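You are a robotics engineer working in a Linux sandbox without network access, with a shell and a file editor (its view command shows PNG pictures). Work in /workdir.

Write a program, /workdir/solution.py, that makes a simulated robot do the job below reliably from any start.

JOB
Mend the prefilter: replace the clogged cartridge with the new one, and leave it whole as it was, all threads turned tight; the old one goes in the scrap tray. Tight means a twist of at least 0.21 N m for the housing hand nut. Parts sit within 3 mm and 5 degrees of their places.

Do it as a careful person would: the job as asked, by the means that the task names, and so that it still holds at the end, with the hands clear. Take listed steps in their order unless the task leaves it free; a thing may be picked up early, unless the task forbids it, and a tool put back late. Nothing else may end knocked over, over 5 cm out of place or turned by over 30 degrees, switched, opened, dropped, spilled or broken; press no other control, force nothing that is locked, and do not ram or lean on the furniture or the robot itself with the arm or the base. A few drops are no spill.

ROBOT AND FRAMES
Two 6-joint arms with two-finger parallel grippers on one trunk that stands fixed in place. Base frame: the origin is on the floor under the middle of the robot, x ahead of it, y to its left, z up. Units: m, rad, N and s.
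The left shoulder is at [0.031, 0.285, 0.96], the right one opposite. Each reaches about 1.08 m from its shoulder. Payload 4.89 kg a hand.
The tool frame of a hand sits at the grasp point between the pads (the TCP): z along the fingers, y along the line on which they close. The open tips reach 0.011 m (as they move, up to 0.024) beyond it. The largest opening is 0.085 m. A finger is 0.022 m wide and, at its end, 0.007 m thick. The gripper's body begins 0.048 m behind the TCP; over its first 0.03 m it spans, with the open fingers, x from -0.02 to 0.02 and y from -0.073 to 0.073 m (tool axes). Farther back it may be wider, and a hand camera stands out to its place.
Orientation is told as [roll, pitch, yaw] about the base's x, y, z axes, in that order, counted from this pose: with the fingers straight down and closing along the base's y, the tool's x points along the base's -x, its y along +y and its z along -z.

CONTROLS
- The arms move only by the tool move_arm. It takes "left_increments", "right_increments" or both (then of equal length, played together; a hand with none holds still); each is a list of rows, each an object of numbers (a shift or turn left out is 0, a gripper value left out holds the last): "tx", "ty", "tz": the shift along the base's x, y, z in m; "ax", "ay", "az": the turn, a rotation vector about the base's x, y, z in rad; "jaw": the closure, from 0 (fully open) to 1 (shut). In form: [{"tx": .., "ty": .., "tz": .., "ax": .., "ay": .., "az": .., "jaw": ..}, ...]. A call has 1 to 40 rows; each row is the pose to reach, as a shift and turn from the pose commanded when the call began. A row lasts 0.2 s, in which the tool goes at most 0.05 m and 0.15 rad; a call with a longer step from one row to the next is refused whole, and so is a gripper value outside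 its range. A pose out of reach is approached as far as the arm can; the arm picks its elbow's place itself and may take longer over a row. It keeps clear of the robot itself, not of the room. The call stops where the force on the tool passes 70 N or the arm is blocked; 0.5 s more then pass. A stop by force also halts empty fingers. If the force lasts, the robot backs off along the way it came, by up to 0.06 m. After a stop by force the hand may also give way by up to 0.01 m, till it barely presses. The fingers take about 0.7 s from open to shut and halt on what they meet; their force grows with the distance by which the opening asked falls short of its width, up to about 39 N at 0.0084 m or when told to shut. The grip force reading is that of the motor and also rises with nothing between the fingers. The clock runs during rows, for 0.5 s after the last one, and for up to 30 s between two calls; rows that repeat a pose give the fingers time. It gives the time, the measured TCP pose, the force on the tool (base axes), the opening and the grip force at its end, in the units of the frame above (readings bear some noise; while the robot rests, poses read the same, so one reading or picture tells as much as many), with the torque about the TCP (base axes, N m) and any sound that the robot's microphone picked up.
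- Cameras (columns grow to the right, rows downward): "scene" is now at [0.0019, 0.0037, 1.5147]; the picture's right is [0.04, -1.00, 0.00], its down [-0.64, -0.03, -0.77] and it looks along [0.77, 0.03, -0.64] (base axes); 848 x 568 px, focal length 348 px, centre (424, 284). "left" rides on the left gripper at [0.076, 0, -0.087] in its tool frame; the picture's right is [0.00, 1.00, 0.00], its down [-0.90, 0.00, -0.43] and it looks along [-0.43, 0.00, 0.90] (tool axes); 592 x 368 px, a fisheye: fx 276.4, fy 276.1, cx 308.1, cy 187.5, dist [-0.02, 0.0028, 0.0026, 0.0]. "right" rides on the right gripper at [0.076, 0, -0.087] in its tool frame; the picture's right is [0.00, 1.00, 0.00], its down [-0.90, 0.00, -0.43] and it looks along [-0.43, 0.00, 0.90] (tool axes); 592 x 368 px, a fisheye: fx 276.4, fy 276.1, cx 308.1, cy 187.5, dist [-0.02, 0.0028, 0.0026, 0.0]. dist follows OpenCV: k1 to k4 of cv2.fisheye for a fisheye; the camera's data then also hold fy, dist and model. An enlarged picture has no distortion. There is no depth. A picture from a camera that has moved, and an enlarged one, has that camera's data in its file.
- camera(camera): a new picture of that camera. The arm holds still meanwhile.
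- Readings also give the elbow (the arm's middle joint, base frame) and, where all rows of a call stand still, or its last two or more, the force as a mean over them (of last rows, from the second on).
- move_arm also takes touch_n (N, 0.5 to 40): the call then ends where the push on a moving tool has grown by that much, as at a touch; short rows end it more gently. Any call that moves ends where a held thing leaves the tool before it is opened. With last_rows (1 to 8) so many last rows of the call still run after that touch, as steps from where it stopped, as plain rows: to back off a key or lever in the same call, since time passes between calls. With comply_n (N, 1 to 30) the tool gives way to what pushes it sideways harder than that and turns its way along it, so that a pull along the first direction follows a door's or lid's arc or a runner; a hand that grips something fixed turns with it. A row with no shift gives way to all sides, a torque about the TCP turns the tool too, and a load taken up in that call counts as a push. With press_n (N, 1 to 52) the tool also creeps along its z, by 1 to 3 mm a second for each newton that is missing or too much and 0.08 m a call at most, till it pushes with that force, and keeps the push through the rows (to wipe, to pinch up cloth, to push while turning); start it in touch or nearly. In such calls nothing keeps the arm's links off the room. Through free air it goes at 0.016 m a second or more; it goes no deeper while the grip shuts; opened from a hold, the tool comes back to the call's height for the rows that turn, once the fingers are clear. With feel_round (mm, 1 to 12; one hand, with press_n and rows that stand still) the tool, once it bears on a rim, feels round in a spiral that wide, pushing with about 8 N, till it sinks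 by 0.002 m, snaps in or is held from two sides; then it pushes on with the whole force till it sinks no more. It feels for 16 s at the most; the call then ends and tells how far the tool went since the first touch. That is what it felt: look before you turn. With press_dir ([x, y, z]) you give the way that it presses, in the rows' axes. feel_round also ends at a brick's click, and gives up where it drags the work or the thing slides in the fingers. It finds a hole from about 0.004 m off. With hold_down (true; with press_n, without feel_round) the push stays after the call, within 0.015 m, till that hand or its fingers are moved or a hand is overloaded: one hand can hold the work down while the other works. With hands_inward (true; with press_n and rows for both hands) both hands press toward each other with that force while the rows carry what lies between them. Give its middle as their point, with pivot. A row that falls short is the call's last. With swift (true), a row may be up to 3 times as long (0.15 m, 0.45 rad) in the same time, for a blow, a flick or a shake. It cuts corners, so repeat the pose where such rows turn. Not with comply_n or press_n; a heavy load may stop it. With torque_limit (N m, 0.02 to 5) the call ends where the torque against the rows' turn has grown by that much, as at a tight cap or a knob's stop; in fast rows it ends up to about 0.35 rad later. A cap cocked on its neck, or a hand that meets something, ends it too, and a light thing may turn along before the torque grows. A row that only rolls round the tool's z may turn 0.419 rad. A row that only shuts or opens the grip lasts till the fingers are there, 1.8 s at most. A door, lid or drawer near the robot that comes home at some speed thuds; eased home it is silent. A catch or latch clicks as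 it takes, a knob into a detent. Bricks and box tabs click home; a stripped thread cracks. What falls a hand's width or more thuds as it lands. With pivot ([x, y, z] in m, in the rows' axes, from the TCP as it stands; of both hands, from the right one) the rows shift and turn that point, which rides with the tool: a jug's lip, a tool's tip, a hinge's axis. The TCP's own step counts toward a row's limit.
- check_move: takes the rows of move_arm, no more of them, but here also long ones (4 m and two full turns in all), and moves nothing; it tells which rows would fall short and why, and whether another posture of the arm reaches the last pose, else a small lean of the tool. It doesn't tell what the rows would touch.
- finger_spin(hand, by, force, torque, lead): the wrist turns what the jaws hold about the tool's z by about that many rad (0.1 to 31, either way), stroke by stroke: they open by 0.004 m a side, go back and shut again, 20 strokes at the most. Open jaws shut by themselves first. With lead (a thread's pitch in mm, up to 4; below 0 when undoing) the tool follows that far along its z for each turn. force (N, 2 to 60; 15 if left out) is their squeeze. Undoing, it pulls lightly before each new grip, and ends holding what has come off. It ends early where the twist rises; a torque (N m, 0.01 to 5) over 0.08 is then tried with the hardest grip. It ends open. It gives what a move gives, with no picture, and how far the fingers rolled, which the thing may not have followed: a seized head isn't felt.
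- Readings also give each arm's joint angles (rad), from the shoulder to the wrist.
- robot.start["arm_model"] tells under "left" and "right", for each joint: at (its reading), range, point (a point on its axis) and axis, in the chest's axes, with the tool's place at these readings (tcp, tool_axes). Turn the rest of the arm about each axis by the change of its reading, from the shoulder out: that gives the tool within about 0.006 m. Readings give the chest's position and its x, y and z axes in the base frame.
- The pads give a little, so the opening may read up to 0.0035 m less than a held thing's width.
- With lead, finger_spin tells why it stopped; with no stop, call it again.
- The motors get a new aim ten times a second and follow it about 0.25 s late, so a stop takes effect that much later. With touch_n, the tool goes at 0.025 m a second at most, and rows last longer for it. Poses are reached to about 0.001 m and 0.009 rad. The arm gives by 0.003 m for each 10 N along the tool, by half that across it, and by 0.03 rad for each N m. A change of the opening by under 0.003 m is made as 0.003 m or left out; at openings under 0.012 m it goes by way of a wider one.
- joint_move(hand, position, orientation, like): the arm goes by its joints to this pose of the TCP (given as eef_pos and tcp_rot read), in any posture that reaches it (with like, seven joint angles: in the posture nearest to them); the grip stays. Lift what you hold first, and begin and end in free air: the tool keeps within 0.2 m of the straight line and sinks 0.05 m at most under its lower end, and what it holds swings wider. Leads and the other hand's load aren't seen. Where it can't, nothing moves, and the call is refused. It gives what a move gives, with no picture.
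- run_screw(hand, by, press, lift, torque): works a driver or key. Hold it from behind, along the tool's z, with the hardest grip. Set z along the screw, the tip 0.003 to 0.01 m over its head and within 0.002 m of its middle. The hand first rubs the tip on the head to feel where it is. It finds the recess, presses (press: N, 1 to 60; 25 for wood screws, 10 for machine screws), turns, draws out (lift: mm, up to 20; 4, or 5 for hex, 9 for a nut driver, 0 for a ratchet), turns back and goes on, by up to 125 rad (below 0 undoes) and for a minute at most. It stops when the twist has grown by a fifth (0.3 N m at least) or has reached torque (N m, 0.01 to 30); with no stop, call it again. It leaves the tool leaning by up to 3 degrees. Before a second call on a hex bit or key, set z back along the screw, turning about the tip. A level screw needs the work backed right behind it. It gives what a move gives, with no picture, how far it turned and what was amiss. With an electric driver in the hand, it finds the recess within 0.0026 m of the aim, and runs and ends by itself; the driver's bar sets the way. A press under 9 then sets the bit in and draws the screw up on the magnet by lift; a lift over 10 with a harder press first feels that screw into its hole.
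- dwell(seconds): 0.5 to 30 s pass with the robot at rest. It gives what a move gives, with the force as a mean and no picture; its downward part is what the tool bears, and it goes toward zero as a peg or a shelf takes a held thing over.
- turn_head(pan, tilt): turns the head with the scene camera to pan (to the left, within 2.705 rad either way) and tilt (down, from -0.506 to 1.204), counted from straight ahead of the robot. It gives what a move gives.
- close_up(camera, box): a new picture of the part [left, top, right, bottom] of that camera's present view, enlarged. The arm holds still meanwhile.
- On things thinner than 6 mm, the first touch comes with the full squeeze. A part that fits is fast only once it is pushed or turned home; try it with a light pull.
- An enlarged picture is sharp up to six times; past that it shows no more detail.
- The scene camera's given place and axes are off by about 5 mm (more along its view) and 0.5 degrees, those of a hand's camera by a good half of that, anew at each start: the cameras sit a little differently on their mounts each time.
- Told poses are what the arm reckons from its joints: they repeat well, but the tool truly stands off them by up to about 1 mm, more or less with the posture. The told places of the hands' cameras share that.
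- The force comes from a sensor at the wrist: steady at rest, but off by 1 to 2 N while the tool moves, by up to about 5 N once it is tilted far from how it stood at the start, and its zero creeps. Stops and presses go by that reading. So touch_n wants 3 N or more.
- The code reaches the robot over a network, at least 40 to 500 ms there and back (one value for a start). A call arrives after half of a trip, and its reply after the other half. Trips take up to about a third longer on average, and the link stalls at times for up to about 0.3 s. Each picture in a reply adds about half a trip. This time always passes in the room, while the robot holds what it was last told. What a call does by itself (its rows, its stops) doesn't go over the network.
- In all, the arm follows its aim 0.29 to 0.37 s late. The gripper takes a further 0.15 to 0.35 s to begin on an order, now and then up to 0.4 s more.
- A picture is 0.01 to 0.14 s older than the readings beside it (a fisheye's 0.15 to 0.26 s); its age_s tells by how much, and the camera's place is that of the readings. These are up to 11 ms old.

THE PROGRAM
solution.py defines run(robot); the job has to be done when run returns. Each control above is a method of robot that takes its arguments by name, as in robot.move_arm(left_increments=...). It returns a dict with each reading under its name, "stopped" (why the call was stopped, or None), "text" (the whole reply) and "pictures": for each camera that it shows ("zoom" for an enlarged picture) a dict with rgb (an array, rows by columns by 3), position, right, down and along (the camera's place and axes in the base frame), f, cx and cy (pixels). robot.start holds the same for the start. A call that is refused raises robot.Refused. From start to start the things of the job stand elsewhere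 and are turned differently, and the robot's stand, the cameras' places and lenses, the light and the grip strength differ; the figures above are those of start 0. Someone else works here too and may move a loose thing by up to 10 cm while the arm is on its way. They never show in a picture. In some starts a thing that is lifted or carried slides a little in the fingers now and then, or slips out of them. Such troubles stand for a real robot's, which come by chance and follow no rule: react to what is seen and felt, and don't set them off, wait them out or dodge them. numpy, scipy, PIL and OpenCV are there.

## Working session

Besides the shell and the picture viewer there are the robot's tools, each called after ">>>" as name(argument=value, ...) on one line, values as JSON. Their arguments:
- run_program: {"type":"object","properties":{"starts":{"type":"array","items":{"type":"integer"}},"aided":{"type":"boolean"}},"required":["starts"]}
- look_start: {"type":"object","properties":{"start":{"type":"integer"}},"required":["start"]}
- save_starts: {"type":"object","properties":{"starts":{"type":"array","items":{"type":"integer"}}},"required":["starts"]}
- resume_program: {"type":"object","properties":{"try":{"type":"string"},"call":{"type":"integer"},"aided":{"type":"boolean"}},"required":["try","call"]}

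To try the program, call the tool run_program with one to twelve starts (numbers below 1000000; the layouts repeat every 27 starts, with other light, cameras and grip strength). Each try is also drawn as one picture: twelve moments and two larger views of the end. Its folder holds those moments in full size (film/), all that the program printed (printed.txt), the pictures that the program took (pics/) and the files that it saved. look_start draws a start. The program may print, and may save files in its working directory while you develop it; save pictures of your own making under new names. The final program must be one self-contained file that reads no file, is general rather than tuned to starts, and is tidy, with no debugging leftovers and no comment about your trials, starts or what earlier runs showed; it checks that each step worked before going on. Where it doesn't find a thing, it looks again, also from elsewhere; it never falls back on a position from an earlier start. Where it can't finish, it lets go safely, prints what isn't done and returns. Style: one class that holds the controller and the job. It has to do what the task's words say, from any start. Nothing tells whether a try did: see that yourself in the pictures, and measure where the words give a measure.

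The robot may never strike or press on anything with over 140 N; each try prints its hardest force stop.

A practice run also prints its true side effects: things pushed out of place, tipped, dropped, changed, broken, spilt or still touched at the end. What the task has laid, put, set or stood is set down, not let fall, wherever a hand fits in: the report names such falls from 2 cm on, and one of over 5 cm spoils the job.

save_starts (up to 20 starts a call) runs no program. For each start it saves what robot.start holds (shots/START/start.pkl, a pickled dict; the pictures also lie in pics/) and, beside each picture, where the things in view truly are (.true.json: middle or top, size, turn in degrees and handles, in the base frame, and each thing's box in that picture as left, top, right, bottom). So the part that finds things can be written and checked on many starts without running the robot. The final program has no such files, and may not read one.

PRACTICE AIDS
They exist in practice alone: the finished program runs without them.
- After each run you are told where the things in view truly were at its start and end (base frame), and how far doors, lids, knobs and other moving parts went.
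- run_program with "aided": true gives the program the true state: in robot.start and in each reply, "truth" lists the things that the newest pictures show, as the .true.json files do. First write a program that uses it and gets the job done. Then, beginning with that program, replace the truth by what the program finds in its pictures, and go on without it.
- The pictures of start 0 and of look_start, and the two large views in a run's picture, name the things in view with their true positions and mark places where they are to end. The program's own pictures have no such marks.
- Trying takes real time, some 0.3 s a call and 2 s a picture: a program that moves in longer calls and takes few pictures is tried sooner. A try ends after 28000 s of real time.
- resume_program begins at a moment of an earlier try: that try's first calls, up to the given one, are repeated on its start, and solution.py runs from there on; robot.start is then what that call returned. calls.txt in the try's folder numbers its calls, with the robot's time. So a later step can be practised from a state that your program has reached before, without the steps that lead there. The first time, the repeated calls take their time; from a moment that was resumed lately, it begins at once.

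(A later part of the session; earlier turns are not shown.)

>>> run_program(starts=[27,28,29,30,31,33,34,35,36,37,38,39], aided=true)

```text
start 27: the program ran to its end; ended at 716 s after 318 calls; force stops 0; side effects: none; picture: runs/017_start27/film.png
truly, at the start (base frame, m): new cartridge middle [0.877, -0.168, 0.772], turned 56.0 degrees; filter housing middle [0.85, -0.01, 0.813], turned -90.0 degrees; housing hand nut middle [0.85, -0.01, 0.861], turned -90.0 degrees; scrap tray inside top [0.829, 0.178, 0.744], turned -6.0 degrees
truly, at the end (base frame, m): 
#70 Could not yet undo the hand nut: TEST DROP hand nut row 2/10 -> [1.026, -0.129, 0.749] tilt 0
#105 Could not yet take the housing off: the housing has slipped out of the fingers
#263 Could not yet screw the hand nut tight: TEST DROP hand nut row 1/8 -> [1.027, -0.13, 0.749] tilt 0
#274 Could not yet screw the hand nut tight: the hand nut is out of reach
#284 Could not yet screw the hand nut tight: the hand nut is out of reach
#300 Could not yet screw the hand nut tight: the right camera does not find the hand nut where it should be
#316 Could not yet screw the hand nut tight: the right camera does not find the hand nut where it should be
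#316 Not done: screw the hand nut tight

start 28: the program ran to its end; ended at 664 s after 292 calls; force stops 0; side effects: cf old was dropped, not set down; picture: runs/017_start28/film.png
truly, at the start (base frame, m): new cartridge middle [0.739, 0.08, 0.772], turned -155.0 degrees; filter housing middle [0.8, -0.01, 0.813], turned -90.0 degrees; housing hand nut middle [0.8, -0.01, 0.861], turned -90.0 degrees; scrap tray inside top [0.806, 0.257, 0.744], turned 12.0 degrees
truly, at the end (base frame, m): 
#123 Could not yet put the clogged cartridge in the scrap tray: TEST DROP clogged cartridge row 1/10 -> [0.842, 0.275, 0.765] tilt 90
solution.py:243: RuntimeWarning: invalid value encountered in arccos
  lean = np.arccos(min(-frame[2, 2], 1.0))
#198 Could not yet put the housing back: TEST DROP housing row 3/9 -> [0.819, -0.244, 0.923] tilt 0
#221 Could not yet put the housing back: the right hand meets something on its way down
#244 Could not yet put the housing back: the right hand meets something on its way down
#267 Could not yet put the housing back: the right hand meets something on its way down
#290 Could not yet put the housing back: the right hand meets something on its way down
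#290 Not done: put the housing back; screw the hand nut tight

start 29: the program ran to its end; ended at 763 s after 363 calls; force stops 0; side effects: cf old was dropped, not set down; picture: runs/017_start29/film.png
truly, at the start (base frame, m): new cartridge middle [0.928, -0.109, 0.772], turned -105.0 degrees; filter housing middle [0.85, 0.09, 0.813], turned -90.0 degrees; housing hand nut middle [0.85, 0.09, 0.861], turned -90.0 degrees; scrap tray inside top [0.933, 0.272, 0.744], turned -4.0 degrees
truly, at the end (base frame, m): new cartridge middle [0.85, 0.09, 0.806], turned 113.0 degrees; filter housing middle [0.851, 0.09, 0.813], turned -98.0 degrees; housing hand nut middle [0.829, 0.321, 0.75], turned 39.0 degrees; clogged cartridge middle [0.939, 0.276, 0.776], turned -113.0 degrees; scrap tray inside top [0.933, 0.274, 0.744], turned -4.0 degrees
#73 Could not yet undo the hand nut: TEST DROP hand nut row 1/6 -> [0.829, 0.321, 0.75] tilt 180
#142 Could not yet put the clogged cartridge in the scrap tray: TEST DROP clogged cartridge row 3/8 -> [0.907, 0.391, 0.772] tilt 0
#206 Could not yet fit the new cartridge: TEST DROP new cartridge row 0/9 -> [0.984, -0.258, 0.761] tilt 90
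#319 Could not yet screw the hand nut tight: the left camera does not find the hand nut where it should be
#329 Could not yet screw the hand nut tight: the hand nut is out of reach
#343 Could not yet screw the hand nut tight: the left camera does not find the hand nut where it should be
#356 Could not yet screw the hand nut tight: the hand nut is out of reach
#363 Could not yet screw the hand nut tight: the hand nut is out of reach
#363 Not done: screw the hand nut tight

start 30: the program ran to its end; ended at 617 s after 280 calls; force stops 1, the hardest at 93 N; side effects: none; picture: runs/017_start30/film.png
truly, at the start (base frame, m): new cartridge middle [0.747, -0.111, 0.772], turned -158.0 degrees; filter housing middle [0.85, -0.06, 0.813], turned -90.0 degrees; housing hand nut middle [0.85, -0.06, 0.861], turned -90.0 degrees; scrap tray inside top [0.853, 0.174, 0.744], turned 21.0 degrees; scrap tray middle [0.853, 0.174, 0.755], turned -69.0 degrees
truly, at the end (base frame, m): new cartridge middle [0.85, -0.06, 0.806], turned -152.0 degrees; filter housing middle [0.85, -0.059, 0.813], turned -89.0 degrees; housing hand nut middle [0.85, -0.06, 0.861], turned 111.0 degrees; clogged cartridge middle [0.864, 0.178, 0.765], turned -66.0 degrees; scrap tray inside top [0.853, 0.176, 0.744], turned 22.0 degrees
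#125 Could not yet put the clogged cartridge in the scrap tray: TEST DROP clogged cartridge row 1/9 -> [1.016, 0.047, 0.761] tilt 90
#144 Could not yet put the clogged cartridge in the scrap tray: TEST DROP clogged cartridge row 3/8 -> [1.017, 0.048, 0.77] tilt 91

start 31: the program ran to its end; ended at 741 s after 311 calls; force stops 0; side effects: none; picture: runs/017_start31/film.png
truly, at the start (base frame, m): new cartridge middle [0.853, -0.268, 0.772], turned 123.0 degrees; filter housing middle [0.75, -0.06, 0.813], turned -90.0 degrees; housing hand nut middle [0.75, -0.06, 0.861], turned -90.0 degrees; scrap tray inside top [0.733, 0.195, 0.744], turned 37.0 degrees; scrap tray middle [0.733, 0.195, 0.755], turned -53.0 degrees
truly, at the end (base frame, m): new cartridge middle [0.853, -0.268, 0.772], turned 123.0 degrees; filter housing middle [0.749, -0.063, 0.832], turned -91.0 degrees; housing hand nut middle [0.892, 0.138, 0.749], turned 20.0 degrees; clogged cartridge middle [0.75, -0.06, 0.806], turned -89.0 degrees; scrap tray inside top [0.733, 0.196, 0.744], turned 38.0 degrees
#72 Could not yet undo the hand nut: TEST DROP hand nut row 0/6 -> [0.892, 0.138, 0.749] tilt 0
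#109 Could not yet take the housing off: TEST DROP housing row 0/7 -> [0.749, -0.063, 0.832] tilt 12
#161 Could not yet take the housing off: the housing is not to be seen
#211 Could not yet take the housing off: the housing is not to be seen
#261 Could not yet take the housing off: the housing is not to be seen
#311 Could not yet take the housing off: the housing is not to be seen
#311 Not done: take the housing off; put the clogged cartridge in the scrap tray; fit the new cartridge; put the housing back; screw the hand nut tight

start 33: the program ran to its end; ended at 1072 s after 468 calls; force stops 0; side effects: none; picture: runs/017_start33/film.png
truly, at the start (base frame, m): new cartridge middle [0.635, -0.037, 0.772], turned 38.0 degrees; filter housing middle [0.75, -0.01, 0.813], turned -90.0 degrees; housing hand nut middle [0.75, -0.01, 0.861], turned -90.0 degrees; scrap tray inside top [0.748, 0.191, 0.744], turned -8.0 degrees; scrap tray middle [0.748, 0.191, 0.755], turned -98.0 degrees
truly, at the end (base frame, m): new cartridge middle [0.672, -0.032, 0.764], turned 77.0 degrees; filter housing middle [0.768, -0.178, 0.779], turned -108.0 degrees; housing hand nut middle [0.831, -0.116, 0.749], turned 123.0 degrees; clogged cartridge middle [0.752, 0.194, 0.776], turned -73.0 degrees; scrap tray inside top [0.748, 0.191, 0.744], turned -8.0 degrees
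#71 Could not yet undo the hand nut: TEST DROP hand nut row 1/6 -> [0.831, -0.116, 0.749] tilt 0
#186 Could not yet fit the new cartridge: TEST DROP new cartridge row 2/8 -> [0.672, -0.032, 0.764] tilt 84
solution.py:243: RuntimeWarning: invalid value encountered in arccos
  lean = np.arccos(min(-frame[2, 2], 1.0))
#264 Could not yet fit the new cartridge: the right camera does not find the new cartridge where it should be
#343 Could not yet fit the new cartridge: the right camera does not find the new cartridge where it should be
#393 Could not yet fit the new cartridge: the right camera does not find the new cartridge where it should be
#468 Could not yet fit the new cartridge: the new cartridge is not to be seen
#468 Not done: fit the new cartridge; put the housing back; screw the hand nut tight

start 34: the program ran to its end; ended at 391 s after 208 calls; force stops 0; side effects: cf old on the floor; cf old was dropped, not set down; picture: runs/017_start34/film.png
truly, at the start (base frame, m): new cartridge middle [0.768, -0.201, 0.772], turned -41.0 degrees; filter housing middle [0.75, -0.06, 0.813], turned -90.0 degrees; housing hand nut middle [0.75, -0.06, 0.861], turned -90.0 degrees; scrap tray inside top [0.743, 0.18, 0.744], turned -32.0 degrees; scrap tray middle [0.743, 0.18, 0.755], turned -122.0 degrees
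truly, at the end (base frame, m): new cartridge middle [0.768, -0.201, 0.772], turned -41.0 degrees; filter housing middle [0.889, -0.357, 0.779], turned -113.0 degrees; housing hand nut middle [0.789, -0.3, 0.749], turned 114.0 degrees; clogged cartridge middle [0.323, -0.263, 0.021], turned -123.0 degrees; scrap tray inside top [0.743, 0.18, 0.744], turned -32.0 degrees
#123 Could not yet put the clogged cartridge in the scrap tray: TEST DROP clogged cartridge row 3/9 -> [0.323, -0.263, 0.021] tilt 90
#145 Could not yet put the clogged cartridge in the scrap tray: the clogged cartridge is not to be seen
#166 Could not yet put the clogged cartridge in the scrap tray: the clogged cartridge is not to be seen
#186 Could not yet put the clogged cartridge in the scrap tray: the clogged cartridge is not to be seen
#208 Could not yet put the clogged cartridge in the scrap tray: the clogged cartridge is not to be seen
#208 Not done: put the clogged cartridge in the scrap tray; fit the new cartridge; put the housing back; screw the hand nut tight

start 35: the program ran to its end; ended at 465 s after 204 calls; force stops 0; side effects: cf bell on the floor; picture: runs/017_start35/film.png
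truly, at the start (base frame, m): new cartridge middle [0.716, -0.097, 0.772], turned 122.0 degrees; filter housing middle [0.8, 0.04, 0.813], turned -90.0 degrees; housing hand nut middle [0.8, 0.04, 0.861], turned -90.0 degrees; scrap tray inside top [0.831, 0.29, 0.744], turned 8.0 degrees
truly, at the end (base frame, m): new cartridge middle [0.716, -0.097, 0.772], turned 122.0 degrees; filter housing middle [-0.056, 0.723, 0.029], turned -127.0 degrees; housing hand nut middle [0.814, 0.19, 0.752], turned -134.0 degrees; clogged cartridge middle [0.8, 0.04, 0.806], turned -90.0 degrees; scrap tray inside top [0.831, 0.291, 0.744], turned 8.0 degrees
#75 Could not yet undo the hand nut: TEST DROP hand nut row 1/6 -> [0.814, 0.19, 0.752] tilt 47
#110 Could not yet take the housing off: TEST DROP housing row 1/6 -> [-0.056, 0.723, 0.029] tilt 90
#135 Could not yet take the housing off: the housing is not to be seen
#158 Could not yet take the housing off: the housing is not to be seen
#181 Could not yet take the housing off: the housing is not to be seen
#204 Could not yet take the housing off: the housing is not to be seen
#204 Not done: take the housing off; put the clogged cartridge in the scrap tray; fit the new cartridge; put the housing back; screw the hand nut tight

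start 36: the program ran to its end; ended at 682 s after 346 calls; force stops 4, the hardest at 72 N; side effects: none; picture: runs/017_start36/film.png
truly, at the start (base frame, m): new cartridge middle [0.808, -0.11, 0.772], turned 34.0 degrees; filter housing middle [0.85, 0.04, 0.813], turned -90.0 degrees; housing hand nut middle [0.85, 0.04, 0.861], turned -90.0 degrees; scrap tray inside top [0.816, 0.192, 0.744], turned 16.0 degrees; scrap tray middle [0.816, 0.192, 0.755], turned -74.0 degrees
truly, at the end (base frame, m): new cartridge middle [0.808, -0.11, 0.772], turned 34.0 degrees; filter housing middle [0.831, 0.213, 0.772], turned -162.0 degrees; housing hand nut middle [0.934, 0.292, 0.752], turned -125.0 degrees; clogged cartridge middle [0.783, 0.397, 0.772], turned -66.0 degrees; scrap tray inside top [0.817, 0.192, 0.744], turned 16.0 degrees
#72 Could not yet undo the hand nut: TEST DROP hand nut row 7/12 -> [0.934, 0.292, 0.752] tilt 47
#110 Could not yet take the housing off: TEST DROP housing row 2/12 -> [0.823, 0.21, 0.773] tilt 90
#164 Could not yet put the clogged cartridge in the scrap tray: the left arm was stopped: stopped in row 2 (left hand): the force on the tool passed its limit at 72 N (the rea
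#171 Could not yet put the clogged cartridge down: the clogged cartridge does not come to rest where it should
#178 Could not yet put the clogged cartridge down: the clogged cartridge does not come to rest where it should
#216 Could not yet put the clogged cartridge in the scrap tray: the left arm was stopped: stopped in row 3 (left hand): the force on the tool passed its limit at 72 N (the rea
#259 Could not yet put the clogged cartridge in the scrap tray: the left arm was stopped: stopped in row 3 (left hand): the force on the tool passed its limit at 72 N (the rea
#302 Could not yet put the clogged cartridge in the scrap tray: the left arm was stopped: stopped in row 3 (left hand): the force on the tool passed its limit at 70 N (the rea
#309 Could not yet put the clogged cartridge down: the clogged cartridge does not come to rest where it should
#316 Could not yet put the clogged cartridge down: the clogged cartridge does not come to rest where it should
#344 Could not yet put the clogged cartridge in the scrap tray: the left camera does not find the clogged cartridge where it should be
#344 Not done: put the clogged cartridge in the scrap tray; fit the new cartridge; put the housing back; screw the hand nut tight

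start 37: the program ran to its end; ended at 552 s after 262 calls; force stops 0; side effects: cf old was dropped, not set down; picture: runs/017_start37/film.png
truly, at the start (base frame, m): new cartridge middle [0.713, -0.21, 0.772], turned 43.0 degrees; filter housing middle [0.8, -0.11, 0.813], turned -90.0 degrees; housing hand nut middle [0.8, -0.11, 0.861], turned -90.0 degrees; scrap tray inside top [0.782, 0.143, 0.744], turned -5.0 degrees; scrap tray middle [0.782, 0.143, 0.755], turned -95.0 degrees
truly, at the end (base frame, m): new cartridge middle [0.713, -0.21, 0.772], turned 43.0 degrees; filter housing middle [0.874, -0.262, 0.779], turned -103.0 degrees; housing hand nut middle [0.836, -0.375, 0.752], turned 108.0 degrees; clogged cartridge middle [0.816, 0.154, 0.765], turned -179.0 degrees; scrap tray inside top [0.782, 0.143, 0.744], turned -5.0 degrees
#72 Could not yet undo the hand nut: TEST DROP hand nut row 1/7 -> [0.836, -0.375, 0.752] tilt 47
#149 Could not yet put the clogged cartridge in the scrap tray: TEST DROP clogged cartridge row 4/10 -> [0.816, 0.154, 0.765] tilt 90
solution.py:243: RuntimeWarning: invalid value encountered in arccos
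  lean = np.arccos(min(-frame[2, 2], 1.0))
#176 Could not yet put the clogged cartridge in the scrap tray: the left hand meets something on its way down
#204 Could not yet put the clogged cartridge in the scrap tray: the left hand meets something on its way down
#232 Could not yet put the clogged cartridge in the scrap tray: the left hand meets something on its way down
#260 Could not yet put the clogged cartridge in the scrap tray: the left hand meets something on its way down
#260 Not done: put the clogged cartridge in the scrap tray; fit the new cartridge; put the housing back; screw the hand nut tight

start 38: the program ran to its end; ended at 1026 s after 404 calls; force stops 0; side effects: none; picture: runs/017_start38/film.png
truly, at the start (base frame, m): new cartridge middle [0.725, -0.097, 0.772], turned 163.0 degrees; filter housing middle [0.8, 0.04, 0.813], turned -90.0 degrees; housing hand nut middle [0.8, 0.04, 0.861], turned -90.0 degrees; scrap tray inside top [0.76, 0.211, 0.744], turned 21.0 degrees; scrap tray middle [0.76, 0.211, 0.755], turned -69.0 degrees
truly, at the end (base frame, m): filter housing middle [0.801, 0.04, 0.813], turned -91.0 degrees; housing hand nut middle [0.8, 0.04, 0.861], turned -10.0 degrees; clogged cartridge middle [0.762, 0.211, 0.776], turned -79.0 degrees; scrap tray inside top [0.76, 0.211, 0.744], turned 21.0 degrees
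#75 Could not yet undo the hand nut: TEST DROP hand nut row 2/11 -> [0.933, 0.316, 0.755] tilt 90

start 39: the program ran to its end; ended at 1222 s after 466 calls; force stops 0; side effects: cf old was dropped, not set down; picture: runs/017_start39/film.png
truly, at the start (base frame, m): new cartridge middle [0.835, -0.255, 0.772], turned -156.0 degrees; filter housing middle [0.8, -0.06, 0.813], turned -90.0 degrees; housing hand nut middle [0.8, -0.06, 0.861], turned -90.0 degrees; scrap tray inside top [0.811, 0.125, 0.744], turned 19.0 degrees; scrap tray middle [0.811, 0.125, 0.755], turned -71.0 degrees
truly, at the end (base frame, m): new cartridge middle [0.8, -0.06, 0.806], turned -83.0 degrees; filter housing middle [0.801, -0.06, 0.813], turned -89.0 degrees; housing hand nut middle [0.824, -0.139, 0.75], turned -146.0 degrees; clogged cartridge middle [0.816, 0.128, 0.765], turned -102.0 degrees; scrap tray inside top [0.814, 0.169, 0.744], turned 78.0 degrees
#71 Could not yet undo the hand nut: TEST DROP hand nut row 0/6 -> [0.811, -0.18, 0.752] tilt 47
#106 Could not yet take the housing off: TEST DROP housing row 6/11 -> [0.814, -0.317, 0.779] tilt 0
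#148 Could not yet put the clogged cartridge in the scrap tray: TEST DROP clogged cartridge row 2/8 -> [0.781, 0.107, 0.765] tilt 90
solution.py:243: RuntimeWarning: invalid value encountered in arccos
  lean = np.arccos(min(-frame[2, 2], 1.0))
#243 Could not yet fit the new cartridge: TEST DROP new cartridge row 2/8 -> [0.816, -0.263, 0.772] tilt 0
#266 Could not yet fit the new cartridge: the right camera does not find the new cartridge where it should be
#367 Could not yet screw the hand nut tight: the right arm was stopped: stopped in row 12 (right hand): the arm was blocked; the commanded pose is now the measured one
#368 Could not yet screw the hand nut tight: the right arm was stopped: stopped in row 4 (right hand): the arm was blocked (forearm on something outside); the commanded pose i
#369 Could not yet screw the hand nut tight: the right arm was stopped: stopped in row 3 (right hand): the arm was blocked (forearm on something outside); the commanded pose i
#391 Could not yet screw the hand nut tight: TEST DROP hand nut row 1/8 -> [0.824, -0.139, 0.75] tilt 180
#466 Could not yet screw the hand nut tight: the hand nut is not to be seen
#466 Not done: screw the hand nut tight
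```

```bash
cd /workdir; cat > dev/seg.sh <<'EOF'
#!/bin/bash
# seg.sh run from to [width]
awk -v a=$2 -v b=$3 '/^#/{n=substr($1,2)+0} n>=a&&n<=b' /workdir/runs/$1/log.txt | grep -v "  match\|close_up\|  tray " | sed -E 's/ STOP stopped in row [0-9]+ \([a-z]+ hand\): / STOP /; s/the force on the tool changed by as much.*/touch/' | cut -c1-${4:-190}
EOF
chmod +x dev/seg.sh; dev/seg.sh 017_start30 123 175; echo; dev/seg.sh 017_start39 352 392
```

```text
#123 242.9 carry>travel>go L p[0.861,0.1744,0.9379] r[-0.002,-0.161,-0.108] F[0.8,-1.1,0.0] Tz0.06 w0.0516 ['heard: thud,thud']
#124 246.5 carry>travel>go dwell {'seconds': 3}
#125  travel>go>look camera {'camera': 'scene'}
Could not yet put the clogged cartridge in the scrap tray: TEST DROP clogged cartridge row 1/9 -> [1.016, 0.047, 0.761] tilt 90
#126 250.5 rest>travel>go L p[0.5098,0.3897,1.1199] r[-0.004,0.0,0.002] F[1.0,-0.4,0.1] Tz0.02 w0.0516
     fit clogged cartridge [0.9891, 0.0316, 0.7617] axis [-0.901, -0.434] q 0.84 moved [-26.1, -15.5, -0.0] ERR [-26.9, -15.4, -26.3] tilt 90
     fit hand nut [0.8602, -0.2096, 0.7589] axis [0.0, 0.0] q 0.85 moved [3.7, -2.0, -0.0] ERR [-1.8, 0.4, -0.1] tilt 0
     fit housing [0.8705, -0.3084, 0.8179] axis [0.0, 0.0] q 0.80 moved [-4.0, 1.3, -0.0] ERR [-3.5, 0.6, -0.1] tilt 0
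     fit new cartridge [0.7471, -0.1099, 0.8039] axis [0.0, 0.0] q 0.68 moved [1.6, -1.3, -0.0] ERR [0.1, 1.1, -0.1] tilt 0
#132 259.2 scrap>approach>set_jaws R p[0.5104,-0.3898,1.1199] r[0.003,0.003,-0.001] F[-0.6,0.0,-0.4] Tz-0.01 w0.0617
#133 264.4 approach>travel>go R p[0.9995,0.0372,0.9225] r[-0.003,-0.803,0.448] F[0.9,-0.5,-3.0] Tz0.06 w0.0617
#134 269.2 approach>descend>feel_to R p[1.0004,0.0367,0.8239] r[-0.003,-0.803,0.448] F[0.6,-0.5,-2.9] Tz0.05 w0.0617
     fit clogged cartridge [0.9875, 0.0322, 0.7606] axis [-0.895, -0.445] q 0.84 moved [-2.0, 0.4, -1.1] ERR [-28.5, -14.8, -27.4] tilt 90
#136 276.2 scrap>approach>go R p[0.9986,0.0372,0.8235] r[-0.004,-0.803,0.466] F[0.9,-0.8,-3.3] Tz0.09 w0.0617
#137 279.4 approach>descend>feel_to R p[0.9988,0.0381,0.7658] r[-0.004,-0.801,0.466] F[2.0,0.0,-2.9] Tz0.11 w0.0612
     fit clogged cartridge [0.9875, 0.032, 0.7604] axis [-0.895, -0.445] q 0.76 moved [-0.0, -0.2, -0.2] ERR [-28.5, -15.0, -27.6] tilt 90
#139 281.4 scrap>approach>go R p[0.9988,0.0381,0.7661] r[-0.003,-0.803,0.466] F[0.8,-0.5,-2.7] Tz0.08 w0.0612
#140 282.7 scrap>approach>go R p[0.999,0.0371,0.7661] r[0.002,-0.798,0.455] F[5.1,2.1,-3.1] Tz0.05 w0.0617
#141 284.7 scrap>lift>set_jaws R p[0.9989,0.0372,0.7665] r[0.0,-0.797,0.459] F[9.1,4.7,-3.4] Tz0.05 w0.0437
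#142 285.8 lift>rise>go R p[0.9994,0.038,0.7755] r[0.003,-0.81,0.457] F[0.8,-0.5,-4.4] Tz0.06 w0.0437 STOP the force on the tool passed its limit at 93 N (the reading
#143 289.4 lift>rise>go dwell {'seconds': 3}
#144  rise>go>look camera {'camera': 'scene'}
Could not yet put the clogged cartridge in the scrap tray: TEST DROP clogged cartridge row 3/8 -> [1.017, 0.048, 0.77] tilt 91
#145 291.2 let_go>set_jaws R p[0.9996,0.038,0.7754] r[0.003,-0.81,0.459] F[0.6,-0.6,-3.1] Tz0.02 w0.0595
#146 293.6 travel>rise>go R p[0.9989,0.0377,0.9224] r[0.003,-0.81,0.457] F[0.9,-0.8,-3.9] Tz0.08 w0.0595
#147 298.7 rest>travel>go R p[0.5096,-0.3902,1.1203] r[0.005,-0.003,-0.003] F[-0.5,0.6,0.3] Tz-0.02 w0.0595
     fit clogged cartridge [0.997, 0.022, 0.7617] axis [-0.903, -0.429] q 0.83 moved [-24.2, -16.1, -0.0] ERR [-27.0, -16.0, -29.3] tilt 90
     fit hand nut [0.8602, -0.2096, 0.7589] axis [0.0, 0.0] q 0.85 moved [3.7, -2.0, -0.0] ERR [-1.8, 0.4, -0.1] tilt 0
     fit housing [0.8706, -0.3084, 0.8179] axis [0.0, 0.0] q 0.80 moved [-4.0, 1.3, -0.0] ERR [-3.4, 0.6, -0.1] tilt 0
     fit new cartridge [0.7472, -0.1099, 0.8039] axis [0.0, 0.0] q 0.69 moved [1.6, -1.3, -0.0] ERR [0.2, 1.1, -0.1] tilt 0
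#153 307.1 scrap>approach>set_jaws R p[0.5097,-0.3901,1.1202] r[0.005,-0.003,-0.003] F[-0.6,0.5,-0.1] Tz-0.02 w0.0595
#154 312.3 approach>travel>go R p[1.0083,0.0278,0.9229] r[-0.005,-0.796,0.447] F[0.4,-0.4,-3.1] Tz0.01 w0.0595
#155 317.2 approach>descend>feel_to R p[1.0081,0.0265,0.8227] r[-0.005,-0.796,0.447] F[0.7,-0.2,-2.6] Tz0.03 w0.0595
     fit clogged cartridge [0.9956, 0.023, 0.7608] axis [-0.897, -0.442] q 0.83 moved [-1.8, 0.8, -0.9] ERR [-28.4, -15.0, -30.2] tilt 90
#157 323.6 scrap>approach>go R p[1.0064,0.0293,0.8238] r[0.005,-0.801,0.455] F[0.9,-0.4,-3.4] Tz0.07 w0.0595
#158 326.9 approach>descend>feel_to R p[1.0068,0.028,0.7667] r[0.005,-0.801,0.455] F[0.5,-0.2,-2.8] Tz0.01 w0.0595
     fit clogged cartridge [0.9957, 0.0227, 0.7605] axis [-0.905, -0.425] q 0.75 moved [0.1, -0.3, -0.3] ERR [-28.3, -15.3, -30.5] tilt 90
#160 328.8 scrap>approach>go R p[1.007,0.0281,0.7655] r[-0.005,-0.798,0.462] F[0.5,-0.1,-3.0] Tz0.03 w0.0595
#161 331.0 scrap>lift>set_jaws R p[1.007,0.0281,0.7656] r[-0.005,-0.798,0.462] F[0.5,-0.3,-2.7] Tz0.05 w0.0437
#162 333.3 lift>rise>go R p[1.0069,0.0283,0.9129] r[-0.005,-0.799,0.462] F[0.8,-0.5,-5.0] Tz0.05 w0.0437
#163 335.9 carry>travel>go R p[0.8444,0.1688,0.9132] r[-0.002,-0.801,0.421] F[0.7,-0.7,-4.3] Tz0.07 w0.0437
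#164 337.8 set_down>carry>go R p[0.8449,0.1687,0.7955] r[-0.002,-0.801,0.421] F[1.0,-0.3,-4.4] Tz0.05 w0.0437
     fit clogged cartridge [0.8322, 0.1631, 0.7906] axis [-0.913, -0.407] q 0.85 moved [-1.3, -0.5, 0.2] ERR [-29.8, -13.9, -30.4] tilt 90
#166 340.3 set_down>line_up>go R p[0.8462,0.1688,0.7901] r[-0.005,-0.761,0.422] F[0.7,-0.5,-4.1] Tz0.06 w0.0437
#167 342.1 scrap>set_down>feel_to R p[0.8469,0.1696,0.7713] r[-0.005,-0.763,0.423] F[0.8,-0.6,-3.2] Tz0.08 w0.0437 STOP touch
#168 343.7 set_down>release>set_jaws R p[0.8468,0.1696,0.7714] r[-0.005,-0.763,0.423] F[0.6,-0.6,-3.0] Tz0.07 w0.0617
#169 346.2 travel>rise>go R p[0.8462,0.1693,0.9229] r[-0.005,-0.761,0.422] F[0.7,-0.4,-3.3] Tz0.02 w0.0617
#170 351.3 rest>travel>go R p[0.5095,-0.3899,1.1202] r[0.002,-0.004,-0.004] F[-0.3,0.0,-0.2] Tz-0.02 w0.0617
     fit clogged cartridge [0.897, 0.1862, 0.8079] axis [0.0, 0.0] q 0.12 moved [1.5, 0.8, -0.0] ERR [33.0, 8.2, 12.9] tilt 90
     fit clogged cartridge [0.8392, 0.1655, 0.7657] axis [-0.918, -0.397] q 0.85 moved [-32.0, -13.7, -0.0] ERR [-24.8, -12.5, -29.3] tilt 90
     fit clogged cartridge [0.8736, 0.1724, 0.7439] axis [0.0, 0.0] q 0.11 moved [-21.9, -13.0, -0.0] ERR [9.6, -5.6, -51.1] tilt 90
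     fit hand nut [0.8602, -0.2096, 0.7589] axis [0.0, 0.0] q 0.85 moved [3.7, -2.0, -0.0] ERR [-1.8, 0.4, -0.1] tilt 0

#352 948.5 put_on>slide_on>feel_to R p[0.8002,-0.0603,0.8404] r[0.002,0.0,0.316] F[-0.2,1.1,1.8] Tz0.0 w0.0572 STOP touch
#353 950.3 slide_on>release>set_jaws R p[0.8002,-0.0603,0.8403] r[0.002,0.0,0.316] F[-0.1,1.3,0.9] Tz0.0 w0.0752
#354 952.3 stands_at>rise>go R p[0.8002,-0.0604,0.9082] r[0.002,0.0,0.316] F[-0.3,1.2,0.3] Tz0.02 w0.0752
     fit housing [0.7997, -0.0606, 0.8531] axis [0.0, 0.0] q 0.74 moved [-0.3, -0.6, 0.7] ERR [-1.3, -0.6, 1.1] tilt 0
Done: put the housing back
#356 954.8 travel>rise>go R p[0.8002,-0.0603,0.9232] r[0.002,0.0,0.316] F[0.1,1.1,0.5] Tz0.0 w0.0752
#357 959.0 rest>travel>go R p[0.51,-0.3901,1.1201] r[-0.002,0.002,0.0] F[-0.1,1.3,0.2] Tz0.01 w0.0752
     fit hand nut [0.7953, -0.1706, 0.7594] axis [0.0, 0.0] q 0.38 moved [-13.8, 6.4, 0.0] ERR [-15.7, 9.4, -14.6] tilt 47
     fit hand nut [0.9228, -0.6456, 0.7594] axis [0.0, 0.0] q 0.23 moved [-21.3, 2.3, 0.0] ERR [111.8, -465.6, -14.6] tilt 47
     fit hand nut [0.8077, -0.1721, 0.7593] axis [-0.013, 0.731] q 0.75 moved [1.6, 4.9, 0.0] ERR [-3.3, 7.9, -14.7] tilt 47
     fit hand nut [0.7883, -0.1738, 0.7567] axis [-0.977, 0.212] q 0.45 moved [-17.7, 3.2, 0.0] ERR [-22.7, 6.2, -17.3] tilt 47
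     fit hand nut [0.9436, -0.6673, 0.7567] axis [-0.571, -0.821] q 0.77 moved [2.5, -19.3, 0.0] ERR [132.6, -487.3, -17.3] tilt 47
     fit hand nut [0.8087, -0.1751, 0.7404] axis [0.0, 0.0] q 0.42 moved [-6.4, 1.8, 0.0] ERR [-2.3, 4.9, -33.6] tilt 47
#365 975.7 stand_up>approach>set_jaws R p[0.5101,-0.39,1.12] r[-0.002,0.002,0.0] F[0.1,1.1,0.4] Tz0.01 w0.0504
#366 980.9 approach>travel>go R p[0.5105,-0.3902,1.1201] r[0.002,0.0,-1.99] F[0.6,0.8,0.8] Tz0.02 w0.0504
#367 983.9 approach>travel>go R p[0.7751,-0.5599,1.0005] r[0.024,0.555,-2.084] F[-1.9,1.4,2.0] Tz-0.16 w0.0504 STOP the arm was blocked; the commanded pose is now the measure ['the right wri
Could not yet screw the hand nut tight: the right arm was stopped: stopped in row 12 (right hand): the arm was blocked; the commanded pose is now the measured one
#368 985.5 rest>travel>go R p[0.7746,-0.5613,0.9992] r[0.014,0.412,-2.092] F[-0.7,1.3,1.3] Tz-0.06 w0.0504 STOP the arm was blocked (forearm on something outside); the com ['the right forear
Could not yet screw the hand nut tight: the right arm was stopped: stopped in row 4 (right hand): the arm was blocked (forearm on something outside); the commanded pose is now the measured o
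#369 987.7 rest>travel>go R p[0.7598,-0.5632,0.9948] r[0.003,0.386,-2.101] F[-0.8,1.0,1.3] Tz-0.08 w0.0504 STOP the arm was blocked (forearm on something outside); the com ['the right forear
Could not yet screw the hand nut tight: the right arm was stopped: stopped in row 3 (right hand): the arm was blocked (forearm on something outside); the commanded pose is now the measured o
#370 989.9 rest>travel>go R p[0.7597,-0.5632,0.9949] r[0.003,0.0,-2.103] F[-0.3,0.9,0.6] Tz0.01 w0.0504 ['hardest press of base,trunk or arm so far: 59 N']
#371 995.0 rest>travel>go R p[0.7596,-0.5633,0.9945] r[-0.002,0.004,-0.157] F[0.1,1.0,1.0] Tz0.01 w0.0504 ['hardest press of base,trunk or arm so far: 59 N']
#372 998.4 rest>travel>go R p[0.5097,-0.3898,1.1206] r[-0.002,-0.007,0.005] F[-0.3,0.6,0.5] Tz0.0 w0.0504 ['hardest press of base,trunk or arm so far: 59 N']
     fit hand nut [0.7886, -0.1785, 0.7594] axis [0.0, 0.0] q 0.40 moved [-20.5, -1.6, 0.0] ERR [-22.4, 1.5, -14.6] tilt 47
     fit hand nut [0.8077, -0.1721, 0.7593] axis [-0.013, 0.731] q 0.76 moved [1.6, 4.9, 0.0] ERR [-3.3, 7.9, -14.7] tilt 47
     fit hand nut [0.7885, -0.1752, 0.7567] axis [-0.997, 0.081] q 0.41 moved [-17.5, 1.8, 0.0] ERR [-22.5, 4.8, -17.3] tilt 47
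     fit hand nut [0.7672, -0.0044, 0.7567] axis [-0.011, -1.0] q 0.42 moved [-5.9, 4.5, 0.0] ERR [-43.8, 175.6, -17.3] tilt 47
     fit hand nut [0.9867, -0.1981, 0.7567] axis [-0.159, -0.987] q 0.48 moved [12.6, 2.9, 0.0] ERR [175.7, -18.1, -17.3] tilt 47
     fit hand nut [0.8095, -0.1756, 0.7404] axis [0.0, 0.0] q 0.41 moved [-5.6, 1.3, 0.0] ERR [-1.5, 4.4, -33.6] tilt 47
#380 1017.1 stand_up>approach>set_jaws R p[0.5098,-0.3898,1.1205] r[-0.002,-0.007,0.003] F[0.0,0.2,0.5] Tz0.01 w0.0504 ['hardest press of base,trunk or arm so far: 59 N']
#381 1021.7 approach>travel>go R p[0.8082,-0.1727,0.9229] r[0.002,0.206,1.587] F[0.3,0.1,0.8] Tz-0.02 w0.0504 ['hardest press of base,trunk or arm so far: 59 N']
#382 1027.3 approach>descend>feel_to R p[0.8078,-0.1733,0.8111] r[0.0,0.206,1.587] F[0.4,0.6,0.7] Tz0.02 w0.0504 ['hardest press of base,trunk or arm so far: 59 N']
     fit hand nut [0.8104, -0.1735, 0.7598] axis [-0.042, 0.73] q 0.73 moved [2.7, -1.4, 0.6] ERR [-0.6, 6.5, -14.2] tilt 47
#384 1032.1 stand_up>approach>go R p[0.8105,-0.1746,0.8119] r[0.0,0.196,1.626] F[0.5,0.7,0.7] Tz-0.01 w0.0504 ['hardest press of base,trunk or arm so far: 59 N']
#385 1035.0 approach>descend>feel_to R p[0.8101,-0.1746,0.769] r[0.0,0.196,1.626] F[0.6,0.1,0.8] Tz-0.02 w0.0504 ['hardest press of base,trunk or arm so far: 59 N']
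     fit hand nut [0.8101, -0.1733, 0.76] axis [-0.041, 0.73] q 0.65 moved [-0.3, 0.2, 0.1] ERR [-0.9, 6.7, -14.0] tilt 47
#387 1037.4 stand_up>approach>go R p[0.8101,-0.1746,0.7691] r[0.0,0.196,1.626] F[0.7,0.6,0.7] Tz-0.02 w0.0504 ['hardest press of base,trunk or arm so far: 59 N']
#388 1039.5 stand_up>lift>set_jaws R p[0.8101,-0.1746,0.7691] r[0.0,0.196,1.626] F[0.4,0.4,0.9] Tz-0.02 w0.0296 ['hardest press of base,trunk or arm so far: 59 N']
#389 1042.2 lift>rise>go R p[0.8099,-0.1746,0.9184] r[0.002,0.196,1.626] F[0.3,0.5,0.0] Tz-0.03 w0.0408 ['hardest press of base,trunk or arm so far: 59 N']
#390 1046.0 lift>rise>go dwell {'seconds': 3}
#391  rise>go>look camera {'camera': 'scene'}
Could not yet screw the hand nut tight: TEST DROP hand nut row 1/8 -> [0.824, -0.139, 0.75] tilt 180
#392 1048.2 travel>rise>go R p[0.81,-0.1747,0.9236] r[0.002,0.196,1.626] F[0.3,0.8,-0.5] Tz-0.01 w0.0408 ['hardest press of base,trunk or arm so far: 59 N']
```

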